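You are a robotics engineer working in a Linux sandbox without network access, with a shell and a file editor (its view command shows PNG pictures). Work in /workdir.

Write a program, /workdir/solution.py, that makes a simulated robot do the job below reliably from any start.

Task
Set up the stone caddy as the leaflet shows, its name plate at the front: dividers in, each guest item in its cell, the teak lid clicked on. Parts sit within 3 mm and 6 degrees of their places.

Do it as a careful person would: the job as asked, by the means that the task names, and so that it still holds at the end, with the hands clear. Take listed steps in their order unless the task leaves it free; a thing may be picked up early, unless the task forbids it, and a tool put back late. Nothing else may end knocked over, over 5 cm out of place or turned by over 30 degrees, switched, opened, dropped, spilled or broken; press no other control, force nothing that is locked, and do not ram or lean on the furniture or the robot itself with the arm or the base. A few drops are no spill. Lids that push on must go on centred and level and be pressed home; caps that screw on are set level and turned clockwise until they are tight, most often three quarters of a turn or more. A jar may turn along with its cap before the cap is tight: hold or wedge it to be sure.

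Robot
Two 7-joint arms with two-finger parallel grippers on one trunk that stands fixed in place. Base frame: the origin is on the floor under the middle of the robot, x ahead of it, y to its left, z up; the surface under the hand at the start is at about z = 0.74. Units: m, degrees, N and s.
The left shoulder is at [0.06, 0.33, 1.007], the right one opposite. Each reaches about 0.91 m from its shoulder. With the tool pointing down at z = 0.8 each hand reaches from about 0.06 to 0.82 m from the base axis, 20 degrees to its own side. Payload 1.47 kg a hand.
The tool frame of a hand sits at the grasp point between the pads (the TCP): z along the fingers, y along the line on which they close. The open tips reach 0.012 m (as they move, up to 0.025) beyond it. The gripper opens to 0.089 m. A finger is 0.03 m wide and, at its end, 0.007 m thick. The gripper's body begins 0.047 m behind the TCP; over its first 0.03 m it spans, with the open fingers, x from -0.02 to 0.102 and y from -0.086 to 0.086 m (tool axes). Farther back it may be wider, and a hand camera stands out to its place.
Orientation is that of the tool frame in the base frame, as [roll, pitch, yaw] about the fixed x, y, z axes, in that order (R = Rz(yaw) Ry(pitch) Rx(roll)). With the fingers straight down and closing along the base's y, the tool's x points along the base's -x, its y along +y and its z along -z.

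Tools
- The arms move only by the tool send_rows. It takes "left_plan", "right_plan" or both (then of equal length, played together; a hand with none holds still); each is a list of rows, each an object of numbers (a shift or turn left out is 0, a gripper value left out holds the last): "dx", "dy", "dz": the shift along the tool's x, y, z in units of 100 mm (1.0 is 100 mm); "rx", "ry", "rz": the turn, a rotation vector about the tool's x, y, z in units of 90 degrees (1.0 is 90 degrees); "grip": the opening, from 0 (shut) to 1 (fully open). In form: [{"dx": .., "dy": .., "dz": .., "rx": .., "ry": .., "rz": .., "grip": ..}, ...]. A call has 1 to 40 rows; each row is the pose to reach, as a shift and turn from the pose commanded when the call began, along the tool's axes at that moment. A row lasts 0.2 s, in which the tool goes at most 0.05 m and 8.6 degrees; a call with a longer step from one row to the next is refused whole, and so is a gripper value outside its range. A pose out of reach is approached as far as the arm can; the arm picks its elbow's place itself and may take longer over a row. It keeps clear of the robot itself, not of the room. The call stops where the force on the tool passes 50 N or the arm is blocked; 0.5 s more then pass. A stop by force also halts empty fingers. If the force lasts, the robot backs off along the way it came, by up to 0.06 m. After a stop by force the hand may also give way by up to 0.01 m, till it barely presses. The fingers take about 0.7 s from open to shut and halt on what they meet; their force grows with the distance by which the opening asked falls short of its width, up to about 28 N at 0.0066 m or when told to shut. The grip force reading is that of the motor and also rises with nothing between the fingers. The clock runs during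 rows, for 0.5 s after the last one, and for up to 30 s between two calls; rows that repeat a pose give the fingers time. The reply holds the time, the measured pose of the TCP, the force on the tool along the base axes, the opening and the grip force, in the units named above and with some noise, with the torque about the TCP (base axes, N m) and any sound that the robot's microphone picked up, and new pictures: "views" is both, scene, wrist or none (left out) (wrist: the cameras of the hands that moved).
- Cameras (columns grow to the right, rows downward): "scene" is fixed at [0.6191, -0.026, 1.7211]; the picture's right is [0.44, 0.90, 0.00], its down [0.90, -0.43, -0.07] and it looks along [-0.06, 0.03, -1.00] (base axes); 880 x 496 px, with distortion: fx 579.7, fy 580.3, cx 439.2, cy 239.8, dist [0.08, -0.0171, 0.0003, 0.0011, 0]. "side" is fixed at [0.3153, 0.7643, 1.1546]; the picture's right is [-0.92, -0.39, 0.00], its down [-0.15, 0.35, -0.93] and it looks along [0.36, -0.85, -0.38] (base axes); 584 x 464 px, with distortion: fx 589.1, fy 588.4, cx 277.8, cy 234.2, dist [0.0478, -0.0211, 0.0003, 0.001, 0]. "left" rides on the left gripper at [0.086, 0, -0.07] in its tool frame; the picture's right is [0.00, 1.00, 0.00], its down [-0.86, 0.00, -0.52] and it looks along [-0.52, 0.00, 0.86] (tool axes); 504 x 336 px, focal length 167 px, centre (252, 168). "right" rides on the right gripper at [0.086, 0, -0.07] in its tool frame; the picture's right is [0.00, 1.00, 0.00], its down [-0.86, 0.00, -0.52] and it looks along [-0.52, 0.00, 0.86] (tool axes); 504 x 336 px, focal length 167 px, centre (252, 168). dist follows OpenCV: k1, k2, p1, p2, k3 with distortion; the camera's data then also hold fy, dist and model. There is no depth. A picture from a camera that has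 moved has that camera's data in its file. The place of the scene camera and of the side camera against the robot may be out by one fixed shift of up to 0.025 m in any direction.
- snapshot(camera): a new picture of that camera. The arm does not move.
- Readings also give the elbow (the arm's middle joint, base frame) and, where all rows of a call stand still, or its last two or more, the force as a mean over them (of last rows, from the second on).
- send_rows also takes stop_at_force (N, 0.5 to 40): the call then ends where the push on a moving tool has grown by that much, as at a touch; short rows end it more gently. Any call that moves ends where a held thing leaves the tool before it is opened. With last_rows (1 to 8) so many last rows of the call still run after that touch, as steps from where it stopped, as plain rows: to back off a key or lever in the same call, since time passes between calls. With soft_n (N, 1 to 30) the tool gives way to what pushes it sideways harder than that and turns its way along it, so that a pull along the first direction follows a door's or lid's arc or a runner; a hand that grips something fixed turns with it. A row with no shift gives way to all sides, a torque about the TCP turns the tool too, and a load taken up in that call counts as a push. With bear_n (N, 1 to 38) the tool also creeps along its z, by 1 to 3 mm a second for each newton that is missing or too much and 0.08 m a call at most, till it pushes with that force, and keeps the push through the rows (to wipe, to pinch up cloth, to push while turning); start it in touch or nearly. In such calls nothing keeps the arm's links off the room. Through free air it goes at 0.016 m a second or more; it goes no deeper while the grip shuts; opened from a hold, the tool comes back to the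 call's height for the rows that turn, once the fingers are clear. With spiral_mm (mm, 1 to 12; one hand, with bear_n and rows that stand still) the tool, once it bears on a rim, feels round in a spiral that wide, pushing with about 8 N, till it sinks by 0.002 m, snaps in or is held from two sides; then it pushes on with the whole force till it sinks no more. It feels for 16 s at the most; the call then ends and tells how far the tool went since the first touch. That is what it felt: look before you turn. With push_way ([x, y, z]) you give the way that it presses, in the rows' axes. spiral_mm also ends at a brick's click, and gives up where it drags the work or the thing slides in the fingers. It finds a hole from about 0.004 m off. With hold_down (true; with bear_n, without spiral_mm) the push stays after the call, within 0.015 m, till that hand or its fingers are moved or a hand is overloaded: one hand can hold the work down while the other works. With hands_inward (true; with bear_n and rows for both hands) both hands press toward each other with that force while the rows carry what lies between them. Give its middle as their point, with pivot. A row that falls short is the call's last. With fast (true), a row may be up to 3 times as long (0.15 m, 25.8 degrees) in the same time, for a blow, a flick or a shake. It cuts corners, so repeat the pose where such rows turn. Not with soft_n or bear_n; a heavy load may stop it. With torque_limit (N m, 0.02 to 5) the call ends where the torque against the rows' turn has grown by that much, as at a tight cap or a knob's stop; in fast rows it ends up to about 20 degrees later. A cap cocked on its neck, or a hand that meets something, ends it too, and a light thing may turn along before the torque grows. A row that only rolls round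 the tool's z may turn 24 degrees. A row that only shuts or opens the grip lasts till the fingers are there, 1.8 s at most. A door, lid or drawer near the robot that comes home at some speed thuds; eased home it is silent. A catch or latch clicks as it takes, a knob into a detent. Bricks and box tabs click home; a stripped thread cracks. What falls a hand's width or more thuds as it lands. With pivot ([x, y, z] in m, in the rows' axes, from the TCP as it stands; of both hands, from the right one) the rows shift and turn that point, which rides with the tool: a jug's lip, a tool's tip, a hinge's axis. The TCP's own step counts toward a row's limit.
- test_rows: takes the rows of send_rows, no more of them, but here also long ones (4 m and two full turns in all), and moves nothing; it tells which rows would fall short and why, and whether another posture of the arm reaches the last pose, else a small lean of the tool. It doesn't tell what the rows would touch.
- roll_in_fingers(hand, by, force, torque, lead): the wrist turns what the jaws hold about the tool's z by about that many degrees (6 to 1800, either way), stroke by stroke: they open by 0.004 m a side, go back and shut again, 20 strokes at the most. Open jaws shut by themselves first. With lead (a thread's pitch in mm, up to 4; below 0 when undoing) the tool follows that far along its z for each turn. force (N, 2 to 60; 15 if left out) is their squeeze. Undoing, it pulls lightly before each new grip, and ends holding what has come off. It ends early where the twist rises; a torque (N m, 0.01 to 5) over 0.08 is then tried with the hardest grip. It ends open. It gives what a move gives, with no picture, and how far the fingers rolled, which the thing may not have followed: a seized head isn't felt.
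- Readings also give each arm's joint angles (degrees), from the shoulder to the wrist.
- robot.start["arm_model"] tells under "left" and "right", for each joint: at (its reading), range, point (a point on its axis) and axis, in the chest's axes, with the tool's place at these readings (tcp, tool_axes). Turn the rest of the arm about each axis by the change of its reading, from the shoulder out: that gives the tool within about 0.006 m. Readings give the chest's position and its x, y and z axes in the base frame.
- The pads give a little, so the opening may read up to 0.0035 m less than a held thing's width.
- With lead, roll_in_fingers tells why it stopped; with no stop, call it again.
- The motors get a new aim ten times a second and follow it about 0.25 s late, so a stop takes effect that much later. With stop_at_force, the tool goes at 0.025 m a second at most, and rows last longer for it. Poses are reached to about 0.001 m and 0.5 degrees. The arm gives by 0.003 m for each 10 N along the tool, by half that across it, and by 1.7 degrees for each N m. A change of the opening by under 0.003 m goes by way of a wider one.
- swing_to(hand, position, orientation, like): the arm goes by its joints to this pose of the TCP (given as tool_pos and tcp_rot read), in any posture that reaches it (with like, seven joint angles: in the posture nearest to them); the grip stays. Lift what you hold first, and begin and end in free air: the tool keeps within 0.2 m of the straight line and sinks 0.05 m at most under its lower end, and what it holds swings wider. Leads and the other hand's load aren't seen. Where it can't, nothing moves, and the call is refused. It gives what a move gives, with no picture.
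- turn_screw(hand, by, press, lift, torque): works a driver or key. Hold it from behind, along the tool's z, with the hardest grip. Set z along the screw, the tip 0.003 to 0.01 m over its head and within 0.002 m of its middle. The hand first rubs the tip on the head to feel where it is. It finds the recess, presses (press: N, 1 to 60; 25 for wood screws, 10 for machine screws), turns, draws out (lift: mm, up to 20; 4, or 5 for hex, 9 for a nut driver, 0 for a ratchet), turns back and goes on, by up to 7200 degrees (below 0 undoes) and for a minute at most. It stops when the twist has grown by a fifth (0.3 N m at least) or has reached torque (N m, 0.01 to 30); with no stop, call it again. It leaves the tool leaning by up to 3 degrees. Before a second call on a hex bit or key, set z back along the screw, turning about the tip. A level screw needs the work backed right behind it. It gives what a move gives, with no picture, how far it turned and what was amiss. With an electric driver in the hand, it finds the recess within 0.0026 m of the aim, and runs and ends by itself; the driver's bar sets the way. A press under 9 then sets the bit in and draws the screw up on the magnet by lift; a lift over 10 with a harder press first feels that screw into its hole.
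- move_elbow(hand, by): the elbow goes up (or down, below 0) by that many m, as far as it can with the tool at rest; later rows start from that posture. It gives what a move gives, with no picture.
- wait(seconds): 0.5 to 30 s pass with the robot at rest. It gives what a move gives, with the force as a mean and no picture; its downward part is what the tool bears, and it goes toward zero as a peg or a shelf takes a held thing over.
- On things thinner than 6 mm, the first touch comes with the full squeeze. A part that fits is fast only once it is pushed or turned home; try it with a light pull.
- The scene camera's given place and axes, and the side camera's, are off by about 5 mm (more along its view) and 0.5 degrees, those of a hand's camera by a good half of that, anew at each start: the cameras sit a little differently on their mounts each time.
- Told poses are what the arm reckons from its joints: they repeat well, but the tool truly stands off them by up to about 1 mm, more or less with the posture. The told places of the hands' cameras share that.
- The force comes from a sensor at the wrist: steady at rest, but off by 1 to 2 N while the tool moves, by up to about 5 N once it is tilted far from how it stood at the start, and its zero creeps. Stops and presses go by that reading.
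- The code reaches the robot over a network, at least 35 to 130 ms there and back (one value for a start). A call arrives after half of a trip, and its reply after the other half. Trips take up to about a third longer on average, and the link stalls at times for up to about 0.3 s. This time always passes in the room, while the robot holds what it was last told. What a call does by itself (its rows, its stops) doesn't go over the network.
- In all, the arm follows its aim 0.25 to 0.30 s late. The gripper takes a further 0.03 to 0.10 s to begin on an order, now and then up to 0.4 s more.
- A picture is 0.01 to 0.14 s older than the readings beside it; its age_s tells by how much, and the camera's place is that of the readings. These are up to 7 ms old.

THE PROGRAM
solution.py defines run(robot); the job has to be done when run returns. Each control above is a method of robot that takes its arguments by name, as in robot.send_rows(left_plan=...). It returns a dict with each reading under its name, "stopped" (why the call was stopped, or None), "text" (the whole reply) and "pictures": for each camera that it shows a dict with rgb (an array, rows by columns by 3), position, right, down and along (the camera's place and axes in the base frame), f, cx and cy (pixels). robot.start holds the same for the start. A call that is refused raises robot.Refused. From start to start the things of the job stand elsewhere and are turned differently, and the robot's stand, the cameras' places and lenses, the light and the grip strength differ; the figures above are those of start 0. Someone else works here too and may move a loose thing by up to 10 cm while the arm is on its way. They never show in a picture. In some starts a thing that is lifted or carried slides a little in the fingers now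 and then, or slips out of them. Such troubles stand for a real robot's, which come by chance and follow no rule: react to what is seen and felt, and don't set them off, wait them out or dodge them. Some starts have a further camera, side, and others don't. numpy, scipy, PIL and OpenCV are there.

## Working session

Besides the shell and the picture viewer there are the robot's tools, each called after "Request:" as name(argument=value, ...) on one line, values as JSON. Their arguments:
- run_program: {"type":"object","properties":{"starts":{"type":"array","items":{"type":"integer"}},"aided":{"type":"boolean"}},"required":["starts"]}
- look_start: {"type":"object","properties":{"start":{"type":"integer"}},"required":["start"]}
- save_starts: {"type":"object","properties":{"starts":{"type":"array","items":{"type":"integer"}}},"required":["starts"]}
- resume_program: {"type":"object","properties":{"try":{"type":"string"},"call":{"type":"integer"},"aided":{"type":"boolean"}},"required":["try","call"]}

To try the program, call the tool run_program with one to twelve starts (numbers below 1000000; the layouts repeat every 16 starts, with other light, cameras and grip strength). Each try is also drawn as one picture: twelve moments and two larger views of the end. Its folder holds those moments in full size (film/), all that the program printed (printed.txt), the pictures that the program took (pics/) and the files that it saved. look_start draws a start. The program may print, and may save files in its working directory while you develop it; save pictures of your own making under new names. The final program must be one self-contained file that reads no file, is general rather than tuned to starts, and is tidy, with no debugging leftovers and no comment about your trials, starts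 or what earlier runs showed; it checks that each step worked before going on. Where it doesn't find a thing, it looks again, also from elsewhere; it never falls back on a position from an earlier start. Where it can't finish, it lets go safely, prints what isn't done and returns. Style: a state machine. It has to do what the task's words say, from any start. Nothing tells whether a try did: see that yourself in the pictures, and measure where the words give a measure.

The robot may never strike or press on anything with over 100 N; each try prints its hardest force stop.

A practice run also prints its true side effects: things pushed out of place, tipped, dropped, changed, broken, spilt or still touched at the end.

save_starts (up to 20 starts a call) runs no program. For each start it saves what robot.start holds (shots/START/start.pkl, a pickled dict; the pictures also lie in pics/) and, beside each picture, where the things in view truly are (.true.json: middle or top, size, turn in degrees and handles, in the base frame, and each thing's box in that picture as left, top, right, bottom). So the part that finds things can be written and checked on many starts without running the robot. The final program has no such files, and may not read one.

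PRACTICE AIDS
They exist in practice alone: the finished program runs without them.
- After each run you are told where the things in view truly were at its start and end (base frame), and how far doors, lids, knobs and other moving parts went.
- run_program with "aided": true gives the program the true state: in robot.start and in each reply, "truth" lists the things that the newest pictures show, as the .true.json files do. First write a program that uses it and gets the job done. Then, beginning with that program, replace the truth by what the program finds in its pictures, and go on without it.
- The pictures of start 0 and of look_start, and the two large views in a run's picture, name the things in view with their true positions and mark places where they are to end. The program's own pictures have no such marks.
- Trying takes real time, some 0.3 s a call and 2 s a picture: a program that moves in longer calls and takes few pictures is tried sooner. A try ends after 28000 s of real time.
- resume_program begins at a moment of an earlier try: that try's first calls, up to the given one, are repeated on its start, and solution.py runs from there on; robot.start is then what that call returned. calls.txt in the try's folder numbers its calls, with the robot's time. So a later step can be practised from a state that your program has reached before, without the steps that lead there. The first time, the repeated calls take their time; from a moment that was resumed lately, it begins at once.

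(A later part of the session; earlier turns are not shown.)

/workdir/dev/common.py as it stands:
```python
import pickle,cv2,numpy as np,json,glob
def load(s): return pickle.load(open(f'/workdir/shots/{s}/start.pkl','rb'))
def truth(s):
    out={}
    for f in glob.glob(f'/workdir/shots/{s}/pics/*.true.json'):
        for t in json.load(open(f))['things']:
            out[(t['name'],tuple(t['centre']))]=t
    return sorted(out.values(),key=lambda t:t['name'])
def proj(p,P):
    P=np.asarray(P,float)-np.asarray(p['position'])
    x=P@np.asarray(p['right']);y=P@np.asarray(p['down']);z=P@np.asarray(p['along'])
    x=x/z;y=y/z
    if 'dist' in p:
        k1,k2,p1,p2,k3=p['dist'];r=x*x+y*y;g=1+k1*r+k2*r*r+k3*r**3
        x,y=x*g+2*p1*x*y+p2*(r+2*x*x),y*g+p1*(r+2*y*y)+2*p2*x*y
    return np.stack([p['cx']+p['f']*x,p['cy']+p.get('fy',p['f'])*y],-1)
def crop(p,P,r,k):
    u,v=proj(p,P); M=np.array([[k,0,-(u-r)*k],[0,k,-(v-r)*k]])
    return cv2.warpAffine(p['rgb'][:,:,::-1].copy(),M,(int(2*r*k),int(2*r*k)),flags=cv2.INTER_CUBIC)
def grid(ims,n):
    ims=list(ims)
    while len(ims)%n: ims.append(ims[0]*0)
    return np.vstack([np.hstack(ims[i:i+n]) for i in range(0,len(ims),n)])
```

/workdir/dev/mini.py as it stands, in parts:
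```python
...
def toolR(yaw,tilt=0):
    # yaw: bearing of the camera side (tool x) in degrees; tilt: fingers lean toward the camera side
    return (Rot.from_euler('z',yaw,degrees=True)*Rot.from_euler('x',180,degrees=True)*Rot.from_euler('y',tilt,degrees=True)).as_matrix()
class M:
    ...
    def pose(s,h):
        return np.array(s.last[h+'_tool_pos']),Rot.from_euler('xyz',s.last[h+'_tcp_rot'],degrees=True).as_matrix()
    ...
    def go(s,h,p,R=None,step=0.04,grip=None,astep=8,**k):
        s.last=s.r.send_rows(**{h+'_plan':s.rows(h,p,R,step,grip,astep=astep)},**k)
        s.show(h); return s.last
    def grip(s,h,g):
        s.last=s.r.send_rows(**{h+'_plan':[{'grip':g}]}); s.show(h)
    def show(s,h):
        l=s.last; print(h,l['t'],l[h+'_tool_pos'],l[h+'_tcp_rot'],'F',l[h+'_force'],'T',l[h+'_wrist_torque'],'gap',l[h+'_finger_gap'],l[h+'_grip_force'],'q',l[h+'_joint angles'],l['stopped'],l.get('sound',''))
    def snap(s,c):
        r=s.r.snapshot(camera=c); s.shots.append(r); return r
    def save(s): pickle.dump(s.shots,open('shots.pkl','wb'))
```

```bash
cd /workdir/runs/003_start0; ls . pics film; head -c 5500 printed.txt | cut -c1-900; echo; head calls.txt | cut -c1-200
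```

```text
.:
calls.txt
film
film.png
pics
printed.txt
shots.pkl
solution.py

film:
00_0s.png
01_6s.png
02_6s.png
03_13s.png
04_18s.png
05_23s.png
06_23s.png
07_29s.png
08_35s.png
09_37s.png
10_37s.png
11_37s.png

pics:
000_left.json
000_left.png
000_right.json
000_right.png
000_scene.json
000_scene.png
000_side.json
000_side.png
002_left.json
002_left.png
005_left.json
005_left.png
009_left.json
009_left.png
011_left.json
011_left.png
014_left.json
014_left.png
018_left.json
018_left.png
020_left.json
020_left.png
027_right.json
027_right.png
032_right.json
032_right.png
034_scene.json
034_scene.png
/workdir/runs/003_start0 True 2
dict_keys(['stopped', 'text', 't', 'left_tool_pos', 'left_tcp_rot', 'left_force', 'left_wrist_torque', 'left_finger_gap', 'left_grip_force', 'left_joint angles', 'left_elbow', 'right_tool_pos', 'right_tcp_rot', 'right_force', 'right_wrist_torque', 'right_finger_gap', 'right_grip_force', 'right_joint angles', 'right_elbow', 'chest position', 'chest axes', 'truth', 'pictures', 'arm_model'])
[{'name': 'stone caddy', 'centre': [0.625, 0.125, 0.76], 'size': [0.154, 0.109, 0.04], 'yaw': -39.0, 'tilt': 0, 'foot_top_z': [0.74, 0.78]}, {'name': 'long divider', 'centre': [0.543, 0.318, 0.766], 'size': [0.137, 0.005, 0.04], 'yaw': -86.0, 'tilt': 0, 'foot_top_z': [0.746, 0.786]}, {'name': 'short divider', 'centre': [0.587, 0.321, 0.766], 'size': [0.092, 0.005, 0.04], 'yaw': -86.0, 'tilt': 0, 'foot_top_z': [0.746, 0.786]}, {'name': 'short divider', 'centre': [0.632, 0.325, 0.766], 'size': [0.092, 0.005, 0.04], 'yaw': -86.0, 'tilt': 0, 'foot_top_z': [0.746, 0.786]}, {'name': 'guest shampoo bottle', 'centre': [0.452, 0.104, 0.786], 'size': [0.036, 0.036, 0.092], 'yaw': -179.0, 'tilt': 0, 'foot_top_z': [0.74, 0.832]}, {'name': 'guest body lotion bottle', 'centre':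 [0.439, -0.028, 0.786], 'size': [0.036, 0.036, 0.092], 'yaw': -90.0, 'tilt': 0, 'foot_top_z': [0.74, 0.832]}, {'name': 'guest
left 2.7 [0.599, 0.199, 0.9509] [180.0, -0.2, -160.3] F [0.0, 0.0, -0.2] T [0.01, 0.0, 0.0] gap 0.0887 0.1 q [30.8, 18.0, -19.8, 97.8, 6.7, 65.5, -151.2] None 
t: 2.7
left_tool_pos: [0.599, 0.199, 0.9509]
left_tcp_rot: [180.0, -0.2, -160.3]
left_force: [0.0, 0.0, -0.2]
left_wrist_torque: [0.01, 0.0, 0.0]
left_finger_gap: 0.0887
left_grip_force: 0.1
left_joint angles: [30.8, 18.0, -19.8, 97.8, 6.7, 65.5, -151.2]
left_elbow: [0.1871, 0.2751, 1.27]
right_tool_pos: [0.5516, -0.2249, 0.9898]
right_tcp_rot: [180.0, 0.0, 180.0]
right_force: [0.1, -0.1, 0.3]
right_wrist_torque: [0.01, 0.01, 0.0]
right_finger_gap: 0.0887
right_grip_force: 0.0
right_joint angles: [-60.2, 35.9, 90.2, 104.5, -36.8, 78.4, -141.4]
right_elbow: [0.1913, -0.4531, 1.2441]
left joints allow a turn about the tool's z of: [20.0, -350.0]
chest position: [-0.0001, -0.0001, 1.007]
chest axes: [[1.0, 0.0, 0.0], [0.0, 1.0, 0.0], [0.0, 0.0, 1.0]]
dict_keys(['stopped', 'text', 't', 'left_tool_pos', 'left_tcp_rot', 'left_force', 'left_wrist_torque', 'left_finger_gap', 'left_grip_force', 'left_joint angles', 'left_elbow', 'right_tool_pos', 'right_tcp_rot', 'right_force', 'right_wrist_torque', 'right_finger_gap', 'right_grip_force', 'right_joint angles', 'right_elbow', "left joints allow a turn about the tool's z of", 'chest position', 'chest axes', 'truth', 'pictures'])
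taken dict_keys(['stopped', 'text', 'taken', 'truth', 'pictures'])
{'stopped': None, 'text': 'left hand would fall short: row 2, 3 (row 2: the arm is stretched; short by 0.037 m and 0.0 degrees; no clear posture reaches the last pose from here)', 'left hand would fall short': 'row 2, 3 (row 2: the arm is stretched; short by 0.037 m and 0.0 degrees; no clear posture reaches the last pose from here)', 'truth': [{'name': 'stone caddy', 'centre': [0.625, 0.125, 0.76], 'size': [0.154, 0.109, 0.04], 'yaw': -39.0, 'tilt': 0, 'foot_top_z': [0.74, 0.78]}, {'name': 'long divider', 'centre': [0.543, 0.318, 0.766], 'size': [0.137, 0.005, 0.04], 'yaw': -86.0, 'tilt': 0, 'foot_top_z': [0.746, 0.786]}, {'name': 'short divider', 'centre': [0.587, 0.321, 0.766], 'size': [0.092, 0.005, 0.04], 'yaw': -86.0, 'tilt': 0, 'foot_top_z': [0.746, 0.786]}, {'name': 'short divider', 'centre': [0.632, 0.325, 0.766], 'size': [0.092, 0.005, 0.04], 'yaw': -86.0, 'tilt': 0, 'foot_top_z

1 2.7 s send_rows
2 2.8 s snapshot
3 2.9 s test_rows
4 4.5 s send_rows
5 4.6 s snapshot
6 6.2 s send_rows
7 7.8 s send_rows
8 7.9 s snapshot
9 8.9 s send_rows
10 9.0 s snapshot
```

View /workdir/runs/003_start0/film.png

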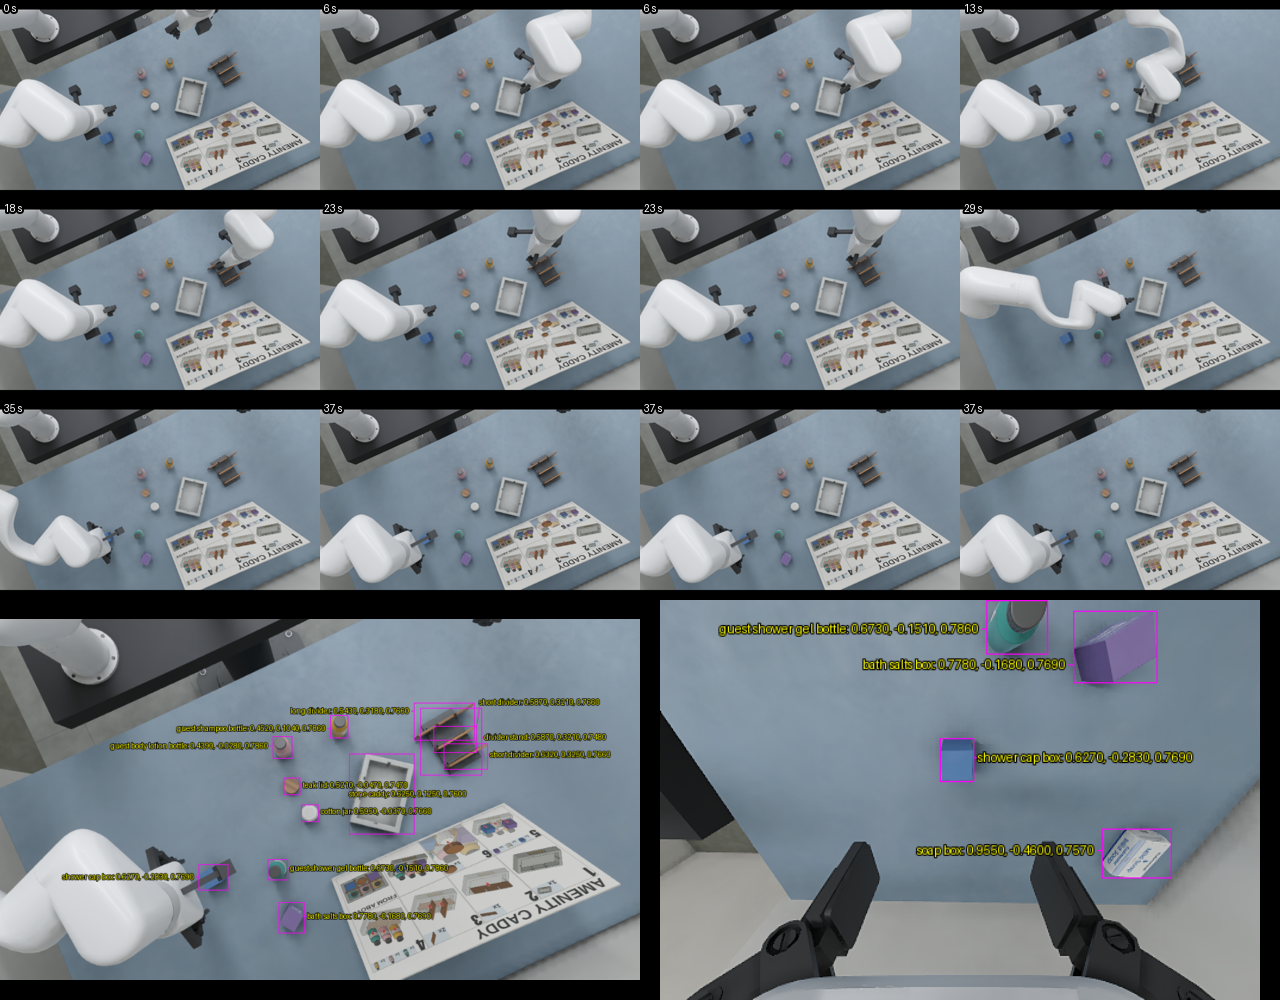

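```bash
cd /workdir/dev; python3 -c "
from common import *
R='/workdir/runs/003_start0/pics/'
ims=[cv2.resize(cv2.imread(R+n+'.png'),None,fx=1.8,fy=1.8,interpolation=cv2.INTER_CUBIC) for n in ['005_left','011_left','014_left','018_left','020_left','027_right']]
cv2.imwrite('out/a.png',grid(ims,2))
"
```

```text
(no output)
```

View /workdir/dev/out/a.png

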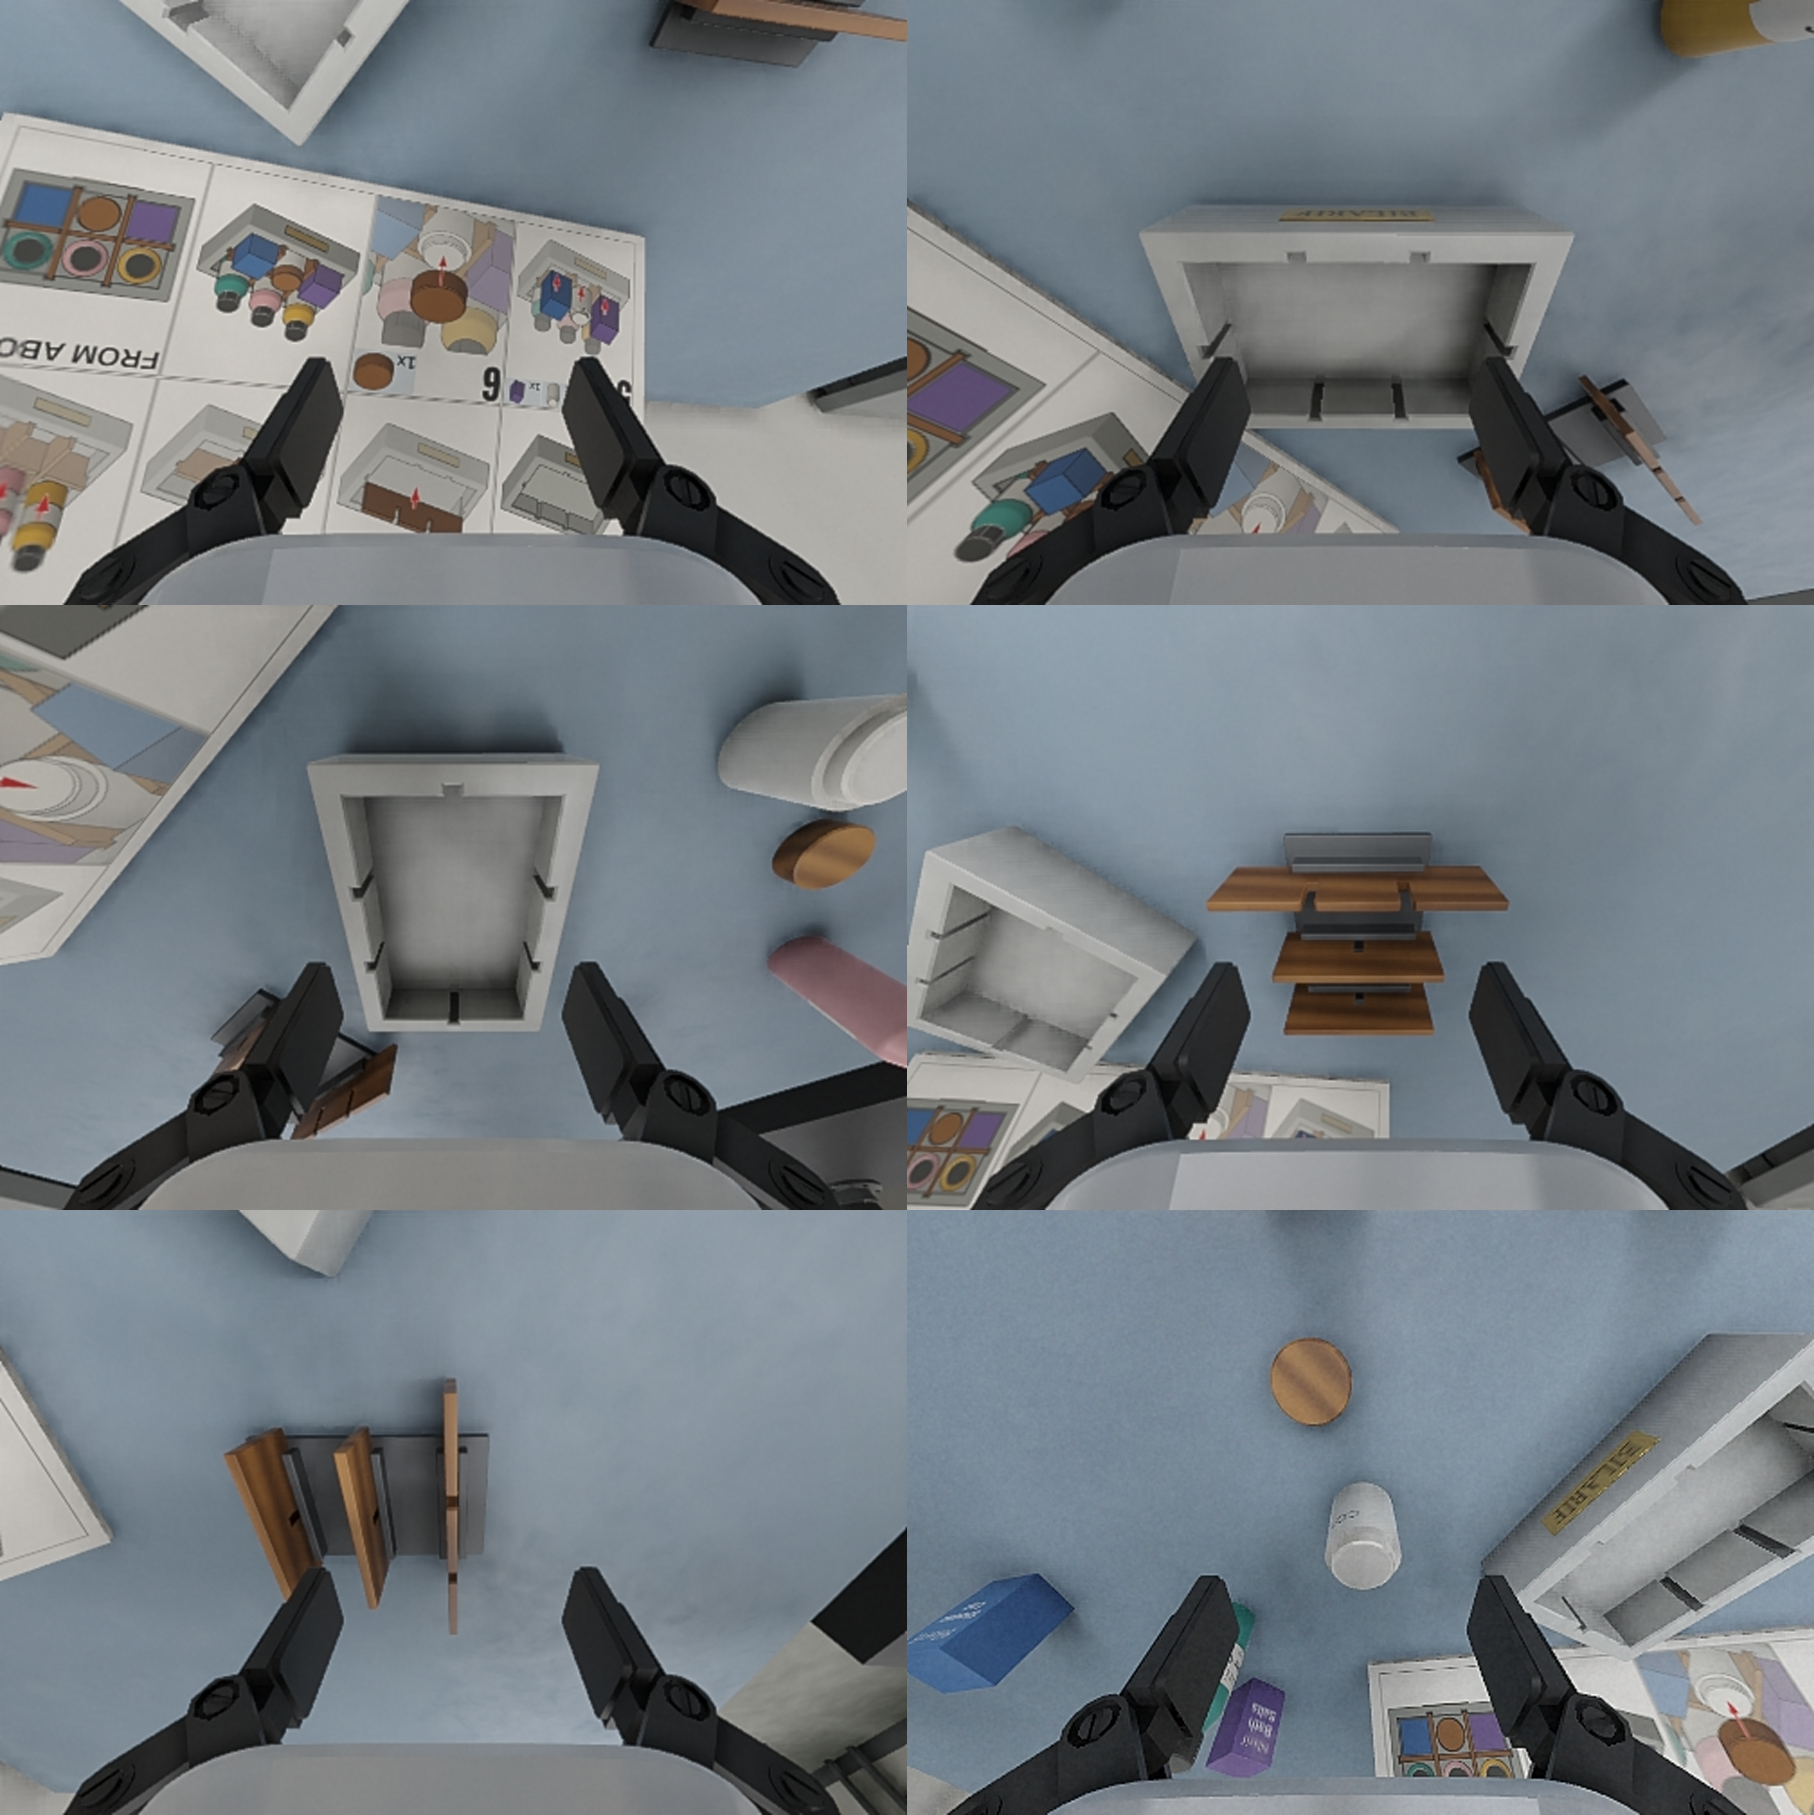

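```bash
cd /workdir; cat > dev/e2.py <<'E'
def cad(r):
    return [(t['centre'],t['yaw'],t['tilt']) for t in r['truth'] if 'caddy' in t['name']]
def run(robot):
    m=M(robot)
    c=np.array([0.625,0.125,0]);yaw=-39
    def wall(c,yaw,z):
        a=np.radians(yaw-90); return c+0.0485*np.array([np.cos(a),np.sin(a),0])+[0,0,z]
    m.go('left',wall(c,yaw,0.90),toolR(yaw),grip=0.45)
    m.go('left',wall(c,yaw,0.82),toolR(yaw))
    m.go('left',wall(c,yaw,0.778),toolR(yaw),step=0.01,stop_at_force=5)
    m.grip('left',0); m.snap('left')
    p,R=m.pose('left')
    for k in range(1,4):
        m.go('left',wall(c,yaw-17*k,0.778),toolR(yaw-17*k),step=0.01,astep=3)
        print(cad(m.snap('left')))
    yaw=-90
    m.go('left',wall(c+[-0.03,-0.03,0],yaw,0.778),toolR(yaw),step=0.01,astep=3)
    print(cad(m.snap('left')))
    m.go('left',wall(c+[-0.04,-0.06,0],yaw,0.778),toolR(yaw),step=0.01,astep=3)
    print(cad(m.snap('left')))
    c=c+[-0.04,-0.06,0]
    m.go('left',wall(c,yaw,0.783),toolR(yaw),step=0.002)
    m.go('left',wall(c,yaw,0.788),toolR(yaw),step=0.002)
    m.go('left',wall(c,yaw,0.80),toolR(yaw),step=0.002)
    m.last=robot.wait(seconds=1); m.show('left')
    print(cad(m.snap('left')))
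    m.go('left',wall(c,yaw,0.778),toolR(yaw),step=0.002)
    m.grip('left',0.45)
    m.go('left',wall(c,yaw,0.95),toolR(yaw))
    print(cad(m.snap('left')))
    m.save()
E
cat dev/mini.py dev/e2.py > solution.py
```

```text
(no output)
```

Request:
run_program(starts=[0], aided=true)

```text
start 0: the program ran to its end; ended at 34 s after 24 calls; force stops 0; side effects: none; picture: runs/004_start0/film.png
truly, at the start (base frame, m): stone caddy middle [0.625, 0.125, 0.76], turned -39.0 degrees; long divider middle [0.543, 0.318, 0.766], turned -86.0 degrees; short divider middle [0.587, 0.321, 0.766], turned -86.0 degrees; short divider middle [0.632, 0.325, 0.766], turned -86.0 degrees; guest shampoo bottle middle [0.452, 0.104, 0.786], turned -179.0 degrees; guest body lotion bottle middle [0.439, -0.028, 0.786], turned -90.0 degrees; guest shower gel bottle middle [0.673, -0.151, 0.786], turned 167.0 degrees; bath salts box middle [0.778, -0.168, 0.769], turned -146.0 degrees; shower cap box middle [0.627, -0.283, 0.769], turned 92.0 degrees; cotton jar middle [0.595, -0.037, 0.766], turned -38.0 degrees; teak lid middle [0.521, -0.047, 0.747], turned 37.0 degrees; divider stand middle [0.587, 0.321, 0.748], turned -86.0 degrees
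truly, at the end (base frame, m): stone caddy middle [0.585, 0.063, 0.76], turned -90.0 degrees; long divider middle [0.543, 0.318, 0.766], turned -86.0 degrees; short divider middle [0.587, 0.321, 0.766], turned -86.0 degrees; short divider middle [0.632, 0.325, 0.766], turned -86.0 degrees; guest shampoo bottle middle [0.452, 0.104, 0.786], turned -179.0 degrees; guest body lotion bottle middle [0.439, -0.028, 0.786], turned -90.0 degrees; guest shower gel bottle middle [0.673, -0.151, 0.786], turned 167.0 degrees; bath salts box middle [0.778, -0.168, 0.769], turned -146.0 degrees; shower cap box middle [0.627, -0.283, 0.769], turned 92.0 degrees; cotton jar middle [0.595, -0.039, 0.766], turned -36.0 degrees; teak lid middle [0.521, -0.047, 0.747], turned 37.0 degrees; divider stand middle [0.587, 0.321, 0.748], turned -86.0 degrees; leaflet middle [0.85, 0.149, 0.873], turned -92.0 degrees
 tool changed by as much as was asked; the commanded pose now lies on the row's line, as far along as the tool got 
left 9.4 [0.5934, 0.0879, 0.7791] [-179.9, 0.0, -39.1] F [-0.2, 0.2, 3.5] T [0.31, 0.35, 0.04] gap 0.0119 28.3 q [37.3, 36.7, -14.8, 99.3, 12.2, 45.5, -22.5] None 
left 11.4 [0.5854, 0.0962, 0.7793] [180.0, -0.2, -55.3] F [1.7, -1.8, 4.1] T [0.34, 0.28, 0.33] gap 0.0119 28.3 q [34.1, 34.4, -11.4, 102.6, 9.5, 43.7, -37.6] None 
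[([0.626, 0.122, 0.76], -55.0, 0)]
left 13.3 [0.5791, 0.1109, 0.7791] [179.8, -0.1, -72.3] F [1.0, -3.0, 5.6] T [0.14, 0.12, 0.66] gap 0.0119 27.8 q [30.1, 32.4, -8.0, 105.6, 6.6, 42.6, -53.8] None 
[([0.626, 0.124, 0.76], -72.0, 0)]
left 15.3 [0.5766, 0.1245, 0.779] [180.0, -0.1, -89.9] F [-0.6, -2.2, 7.5] T [0.0, -0.05, 0.79] gap 0.0119 27.7 q [25.8, 31.0, -4.5, 107.7, 3.7, 41.5, -70.7] None 
[([0.625, 0.123, 0.76], -90.0, 0)]
left 17.1 [0.5519, 0.1036, 0.7791] [-179.4, 0.2, -90.5] F [7.4, 6.8, 8.6] T [0.28, 0.0, 0.29] gap 0.0119 28.0 q [28.7, 28.5, -4.1, 112.0, 2.5, 39.2, -67.3] None 
[([0.6, 0.102, 0.76], -90.0, 0)]
left 18.8 [0.5309, 0.0588, 0.7791] [-180.0, 0.1, -91.0] F [0.9, 1.5, 9.5] T [-0.35, -0.15, -0.04] gap 0.0119 27.7 q [32.5, 29.0, -2.7, 111.0, 1.9, 40.1, -62.3] None 
[([0.579, 0.057, 0.76], -91.0, 0)]
left 20.6 [0.5311, 0.0589, 0.7791] [179.5, -0.1, -91.0] F [-4.7, -5.6, 6.9] T [0.2, -0.2, -0.25] gap 0.0119 28.2 q [32.0, 29.2, -2.3, 110.6, 2.2, 40.7, -62.7] None 
left 22.6 [0.5396, 0.073, 0.7821] [179.0, -0.1, -89.0] F [-1.5, -0.1, -6.3] T [-0.19, 0.24, -0.13] gap 0.0119 28.1 q [30.6, 29.1, -2.8, 109.9, 2.9, 41.9, -63.0] None 
left 25.2 [0.5366, 0.0637, 0.8032] [-179.5, 0.3, -89.8] F [0.0, 0.0, -8.4] T [0.01, 0.42, -0.01] gap 0.0119 28.2 q [32.2, 26.5, -3.1, 110.3, 1.2, 43.0, -61.2] None 
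left 26.9 [0.5366, 0.064, 0.8029] [-179.5, 0.3, -89.8] F [0.1, 0.0, -8.5] T [0.02, 0.44, -0.01] gap 0.0119 28.4 q [32.2, 26.5, -3.1, 110.3, 1.2, 43.0, -61.3] None 
[([0.585, 0.063, 0.783], -90.0, 1)]
left 30.2 [0.5363, 0.0648, 0.7797] [-179.5, -0.1, -90.2] F [-0.1, 1.7, -5.2] T [-0.17, 0.18, 0.13] gap 0.0119 27.5 q [33.0, 28.9, -4.1, 111.1, 2.9, 39.6, -63.0] None 
left 31.5 [0.5365, 0.0647, 0.7785] [-179.9, 0.1, -90.2] F [0.0, 0.0, 0.3] T [0.01, 0.01, -0.01] gap 0.0397 0.1 q [32.9, 29.3, -4.0, 110.6, 2.9, 40.1, -63.0] None 
left 33.9 [0.5363, 0.0659, 0.9491] [-179.9, 0.1, -89.8] F [0.1, 0.3, 0.2] T [-0.05, 0.01, -0.01] gap 0.0397 0.0 q [32.2, 15.0, -3.5, 101.0, 0.9, 63.9, -61.4] None 
[([0.585, 0.063, 0.76], -90.0, 0)]
```

```bash
cd /workdir/runs/004_start0; head -c 1500 printed.txt; cat calls.txt | head -30
```

```text
left 4.3 [0.5949, 0.0871, 0.8999] [-179.9, -0.1, -38.9] F [-0.1, 0.1, 0.3] T [-0.03, -0.02, -0.01] gap 0.0397 0.1 q [39.5, 26.9, -18.3, 93.6, 9.3, 60.9, -20.4] None 
left 5.3 [0.5947, 0.0872, 0.8208] [-179.9, 0.0, -39.1] F [0.4, 0.1, 0.5] T [-0.04, 0.05, -0.01] gap 0.0397 0.1 q [38.2, 32.9, -16.2, 98.0, 11.1, 50.7, -21.7] None 
left 8.0 [0.5931, 0.0878, 0.778] [-179.9, 0.0, -39.1] F [0.0, 0.0, -0.1] T [0.0, 0.01, 0.0] gap 0.0397 0.1 q [37.3, 36.8, -14.8, 99.3, 12.3, 45.5, -22.4] stopped in row 5 (left hand): the force on the tool changed by as much as was asked; the commanded pose now lies on the row's line, as far along as the tool got 
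left 9.4 [0.5934, 0.0879, 0.7791] [-179.9, 0.0, -39.1] F [-0.2, 0.2, 3.5] T [0.31, 0.35, 0.04] gap 0.0119 28.3 q [37.3, 36.7, -14.8, 99.3, 12.2, 45.5, -22.5] None 
left 11.4 [0.5854, 0.0962, 0.7793] [180.0, -0.2, -55.3] F [1.7, -1.8, 4.1] T [0.34, 0.28, 0.33] gap 0.0119 28.3 q [34.1, 34.4, -11.4, 102.6, 9.5, 43.7, -37.6] None 
[([0.626, 0.122, 0.76], -55.0, 0)]
left 13.3 [0.5791, 0.1109, 0.7791] [179.8, -0.1, -72.3] F [1.0, -3.0, 5.6] T [0.14, 0.12, 0.66] gap 0.0119 27.8 q [30.1, 32.4, -8.0, 105.6, 6.6, 42.6, -53.8] None 
[([0.626, 0.124, 0.76], -72.0, 0)]
left 15.3 [0.5766, 0.1245, 0.779] [180.0, -0.1, -89.9] F [-0.6, -2.2, 7.5] T [0.0, -0.05, 0.79] gap 0.0119 27.7 q [25.8, 31.0, -4.5, 107.7, 3.7, 41.5, -70.7] None 
[([0.625, 0.123, 0.76], -90.0, 0)]
left 17.1 [0.5519, 0.1036, 0.7791] [-179.4, 0.2, -90.5] F [7.4, 6.8, 8.6] T [0.28, 0.0, 0.291 4.3 s send_rows
2 5.3 s send_rows
3 8.0 s send_rows
4 9.4 s send_rows
5 9.5 s snapshot
6 11.4 s send_rows
7 11.5 s snapshot
8 13.3 s send_rows
9 13.4 s snapshot
10 15.3 s send_rows
11 15.4 s snapshot
12 17.1 s send_rows
13 17.2 s snapshot
14 18.8 s send_rows
15 18.9 s snapshot
16 20.6 s send_rows
17 22.6 s send_rows
18 25.2 s send_rows
19 26.9 s wait
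20 27.0 s snapshot
21 30.2 s send_rows
22 31.5 s send_rows
23 33.9 s send_rows
24 34.0 s snapshot
```

```bash
cd /workdir; cat > dev/e3.py <<'E'
def run(robot):
    m=M(robot)
    h='left'
    def rel(d,n=1,hold=0,rot=(0,0,0),**k):
        p,R=m.pose(h); d=R.T@np.array(d)*10; w=R.T@np.array(rot)/90
        rows=[dict(dx=float(d[0]*i/n),dy=float(d[1]*i/n),dz=float(d[2]*i/n),rx=float(w[0]*i/n),ry=float(w[1]*i/n),rz=float(w[2]*i/n)) for i in list(range(1,n+1))+[n]*hold]
        m.last=robot.send_rows(left_plan=rows,**k); s=m.last
        print(np.round(d*100,2),rot,'->',s['t'],s[h+'_tool_pos'],s[h+'_tcp_rot'],s[h+'_force'],s[h+'_wrist_torque'],s['stopped'])
    m.go(h,[0.55,0.2,0.9],toolR(270))
    for i in range(3): m.last=robot.wait(seconds=0.5); m.show(h)
    for i in range(5): rel([0.0003,0,0])
    for i in range(5): rel([-0.0003,0,0])
    for i in range(4): rel([0,0.0003,0])
    for i in range(4): rel([0,0,0],rot=(0,0,0.2))
    for i in range(4): rel([0,0,0],rot=(0.2,0,0))
    rel([0,0,-0.04],n=8); rel([0,0,0.04],n=8); rel([0,0,-0.04],n=8,hold=3); rel([0,0,0.04],n=8,hold=3)
    print('touch table')
    m.go(h,[0.48,0.2,0.80],toolR(270),grip=0)
    rel([0,0,-0.05],n=20,stop_at_force=3)
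    for i in range(2): m.last=robot.wait(seconds=0.5); m.show(h)
    for i in range(8): rel([0,0,-0.001])
    for i in range(6): rel([0.001,0,0])
    rel([0,0,0.05],n=3)
    rel([0,0,-0.06],n=20,stop_at_force=2)
    rel([0,0,0],n=5,bear_n=10); print(m.last['text'][:200])
    rel([0,0,0.15],n=4)
    print('caddy floor, rim')
    m.go(h,[0.625,0.125,0.83],toolR(270),grip=0)
    rel([0,0,-0.07],n=30,stop_at_force=2)
    rel([0,0,0],n=5,bear_n=3)
    rel([0,0,0.05],n=4)
    a=np.radians(-129)
    m.go(h,[0.625+.0485*np.cos(a),0.125+.0485*np.sin(a),0.83],toolR(321),grip=0)
    rel([0,0,-0.05],n=30,stop_at_force=2)
    rel([0,0,0],n=5,bear_n=3)
    rel([0,0,0.1],n=4)
    m.go(h,[0.48,0.2,0.90],toolR(270),grip=0)
    m.go(h,[0.48,0.2,0.80],toolR(270),grip=0)
    rel([0,0,-0.05],n=20,stop_at_force=2)
    rel([0,0,0],n=5,bear_n=3)
    rel([0,0,0.2],n=5)
E
cat dev/mini.py dev/e3.py > solution.py
```

```text
(no output)
```

Request:
run_program(starts=[0])

```text
start 0: the program ran to its end; ended at 93 s after 65 calls; force stops 0; side effects: none; picture: runs/005_start0/film.png
truly, at the start (base frame, m): stone caddy middle [0.625, 0.125, 0.76], turned -39.0 degrees; long divider middle [0.543, 0.318, 0.766], turned -86.0 degrees; short divider middle [0.587, 0.321, 0.766], turned -86.0 degrees; short divider middle [0.632, 0.325, 0.766], turned -86.0 degrees; guest shampoo bottle middle [0.452, 0.104, 0.786], turned -179.0 degrees; guest body lotion bottle middle [0.439, -0.028, 0.786], turned -90.0 degrees; guest shower gel bottle middle [0.673, -0.151, 0.786], turned 167.0 degrees; bath salts box middle [0.778, -0.168, 0.769], turned -146.0 degrees; shower cap box middle [0.627, -0.283, 0.769], turned 92.0 degrees; cotton jar middle [0.595, -0.037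, 0.766], turned -38.0 degrees; teak lid middle [0.521, -0.047, 0.747], turned 37.0 degrees; divider stand middle [0.587, 0.321, 0.748], turned -86.0 degrees
truly, at the end (base frame, m): stone caddy middle [0.625, 0.125, 0.76], turned -39.0 degrees; long divider middle [0.543, 0.318, 0.766], turned -86.0 degrees; short divider middle [0.587, 0.321, 0.766], turned -86.0 degrees; short divider middle [0.632, 0.325, 0.766], turned -86.0 degrees; guest shampoo bottle middle [0.452, 0.104, 0.786], turned -179.0 degrees; guest body lotion bottle middle [0.439, -0.028, 0.786], turned -90.0 degrees; guest shower gel bottle middle [0.673, -0.151, 0.786], turned 167.0 degrees; bath salts box middle [0.778, -0.168, 0.769], turned -146.0 degrees; shower cap box middle [0.627, -0.283, 0.769], turned 92.0 degrees; cotton jar middle [0.595, -0.037, 0.766], turned -38.0 degrees; teak lid middle [0.521, -0.047, 0.747], turned 37.0 degrees; divider stand middle [0.587, 0.321, 0.748], turned -86.0 degrees; leaflet middle [0.85, 0.149, 0.873], turned -92.0 degrees
_rot: [179.6, 0.0, -90.3]
left_force: [-4.0, 1.8, 9.9]
left_mean force: [-4.01, 1.53, 9.84]
left_wrist_torque: [-0.03, 0.1, -0.02]
left_finger_ga
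[   0.      1.05 -150.  ] (0, 0, 0) -> 63.0 [0.4843, 0.2002, 0.9096] [179.9, 0.0, -90.2] [-0.1, 0.2, 0.0] [-0.02, -0.02, 0.0] None
caddy floor, rim
left 64.7 [0.6265, 0.1243, 0.8308] [179.7, 0.0, -89.9] F [0.5, 0.2, 0.3] T [-0.05, 0.08, 0.0] gap 0.0 22.5 q [30.3, 34.6, -12.8, 92.7, 9.1, 54.0, -75.6] None 
[ 0.   -0.37 70.  ] (0, 0, 0) -> 70.1 [0.6257, 0.1247, 0.7783] [179.7, 0.0, -89.8] [-0.1, 0.2, 0.6] [0.01, 0.02, 0.0] stopped in row 24 (left hand): the force on the tool changed by as much as was asked; the commanded pose now lies on the row's line, as far along as the tool got
[0. 0. 0.] (0, 0, 0) -> 71.8 [0.6258, 0.1246, 0.7782] [179.8, 0.0, -89.8] [-1.8, 0.5, 4.0] [0.05, 0.03, 0.02] None
[ -0.     0.17 -50.  ] (0, 0, 0) -> 73.4 [0.6258, 0.1247, 0.8267] [179.8, -0.1, -89.8] [-0.1, 0.1, -0.2] [0.0, 0.0, -0.01] None
left 75.5 [0.5945, 0.0875, 0.83] [-180.0, -0.1, -38.9] F [0.3, 0.5, 0.1] T [-0.07, 0.05, 0.01] gap 0.0 22.5 q [40.8, 32.4, -19.5, 97.8, 13.1, 52.0, -22.9] None 
[-0.09  0.   50.  ] (0, 0, 0) -> 79.6 [0.5938, 0.0872, 0.8043] [180.0, 0.0, -39.1] [-0.2, 0.2, 0.8] [0.01, 0.0, 0.0] stopped in row 18 (left hand): the force on the tool changed by as much as was asked; the commanded pose now lies on the row's line, as far along as the tool got
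[0. 0. 0.] (0, 0, 0) -> 81.3 [0.5939, 0.0872, 0.8043] [180.0, 0.0, -39.1] [-1.6, 0.8, 3.9] [0.01, 0.04, -0.01] None
[   0.    0. -100.] (0, 0, 0) -> 82.7 [0.5939, 0.0875, 0.9018] [180.0, 0.0, -39.1] [0.0, 0.2, -0.1] [-0.03, 0.01, -0.01] None
left 84.9 [0.4798, 0.1991, 0.901] [-180.0, 0.1, -90.0] F [0.3, 0.0, 0.3] T [0.0, 0.05, 0.0] gap 0.0 22.5 q [37.1, -1.0, -19.7, 129.5, -0.5, 51.4, -72.3] None 
left 86.3 [0.4809, 0.2008, 0.7993] [179.9, 0.1, -90.0] F [-0.1, 0.1, 0.2] T [0.0, 0.0, -0.01] gap 0.0 23.3 q [35.3, 11.4, -18.0, 134.6, 6.1, 34.8, -77.3] None 
[ 0.09 -0.09 50.  ] (0, 0, 0) -> 90.1 [0.481, 0.2006, 0.7644] [-180.0, 0.1, -90.0] [0.1, 0.2, 0.3] [-0.03, 0.01, 0.01] stopped in row 16 (left hand): the force on the tool changed by as much as was asked; the commanded pose now lies on the row's line, as far along as the tool got
[0. 0. 0.] (0, 0, 0) -> 91.8 [0.4811, 0.2007, 0.7643] [-180.0, 0.0, -90.0] [-1.0, 0.4, 3.0] [-0.01, 0.02, 0.0] None
[   0.   -0. -200.] (0, 0, 0) -> 93.4 [0.4804, 0.2008, 0.9633] [-179.9, 0.0, -89.9] [0.4, 0.1, 0.2] [-0.02, 0.08, -0.01] None
```

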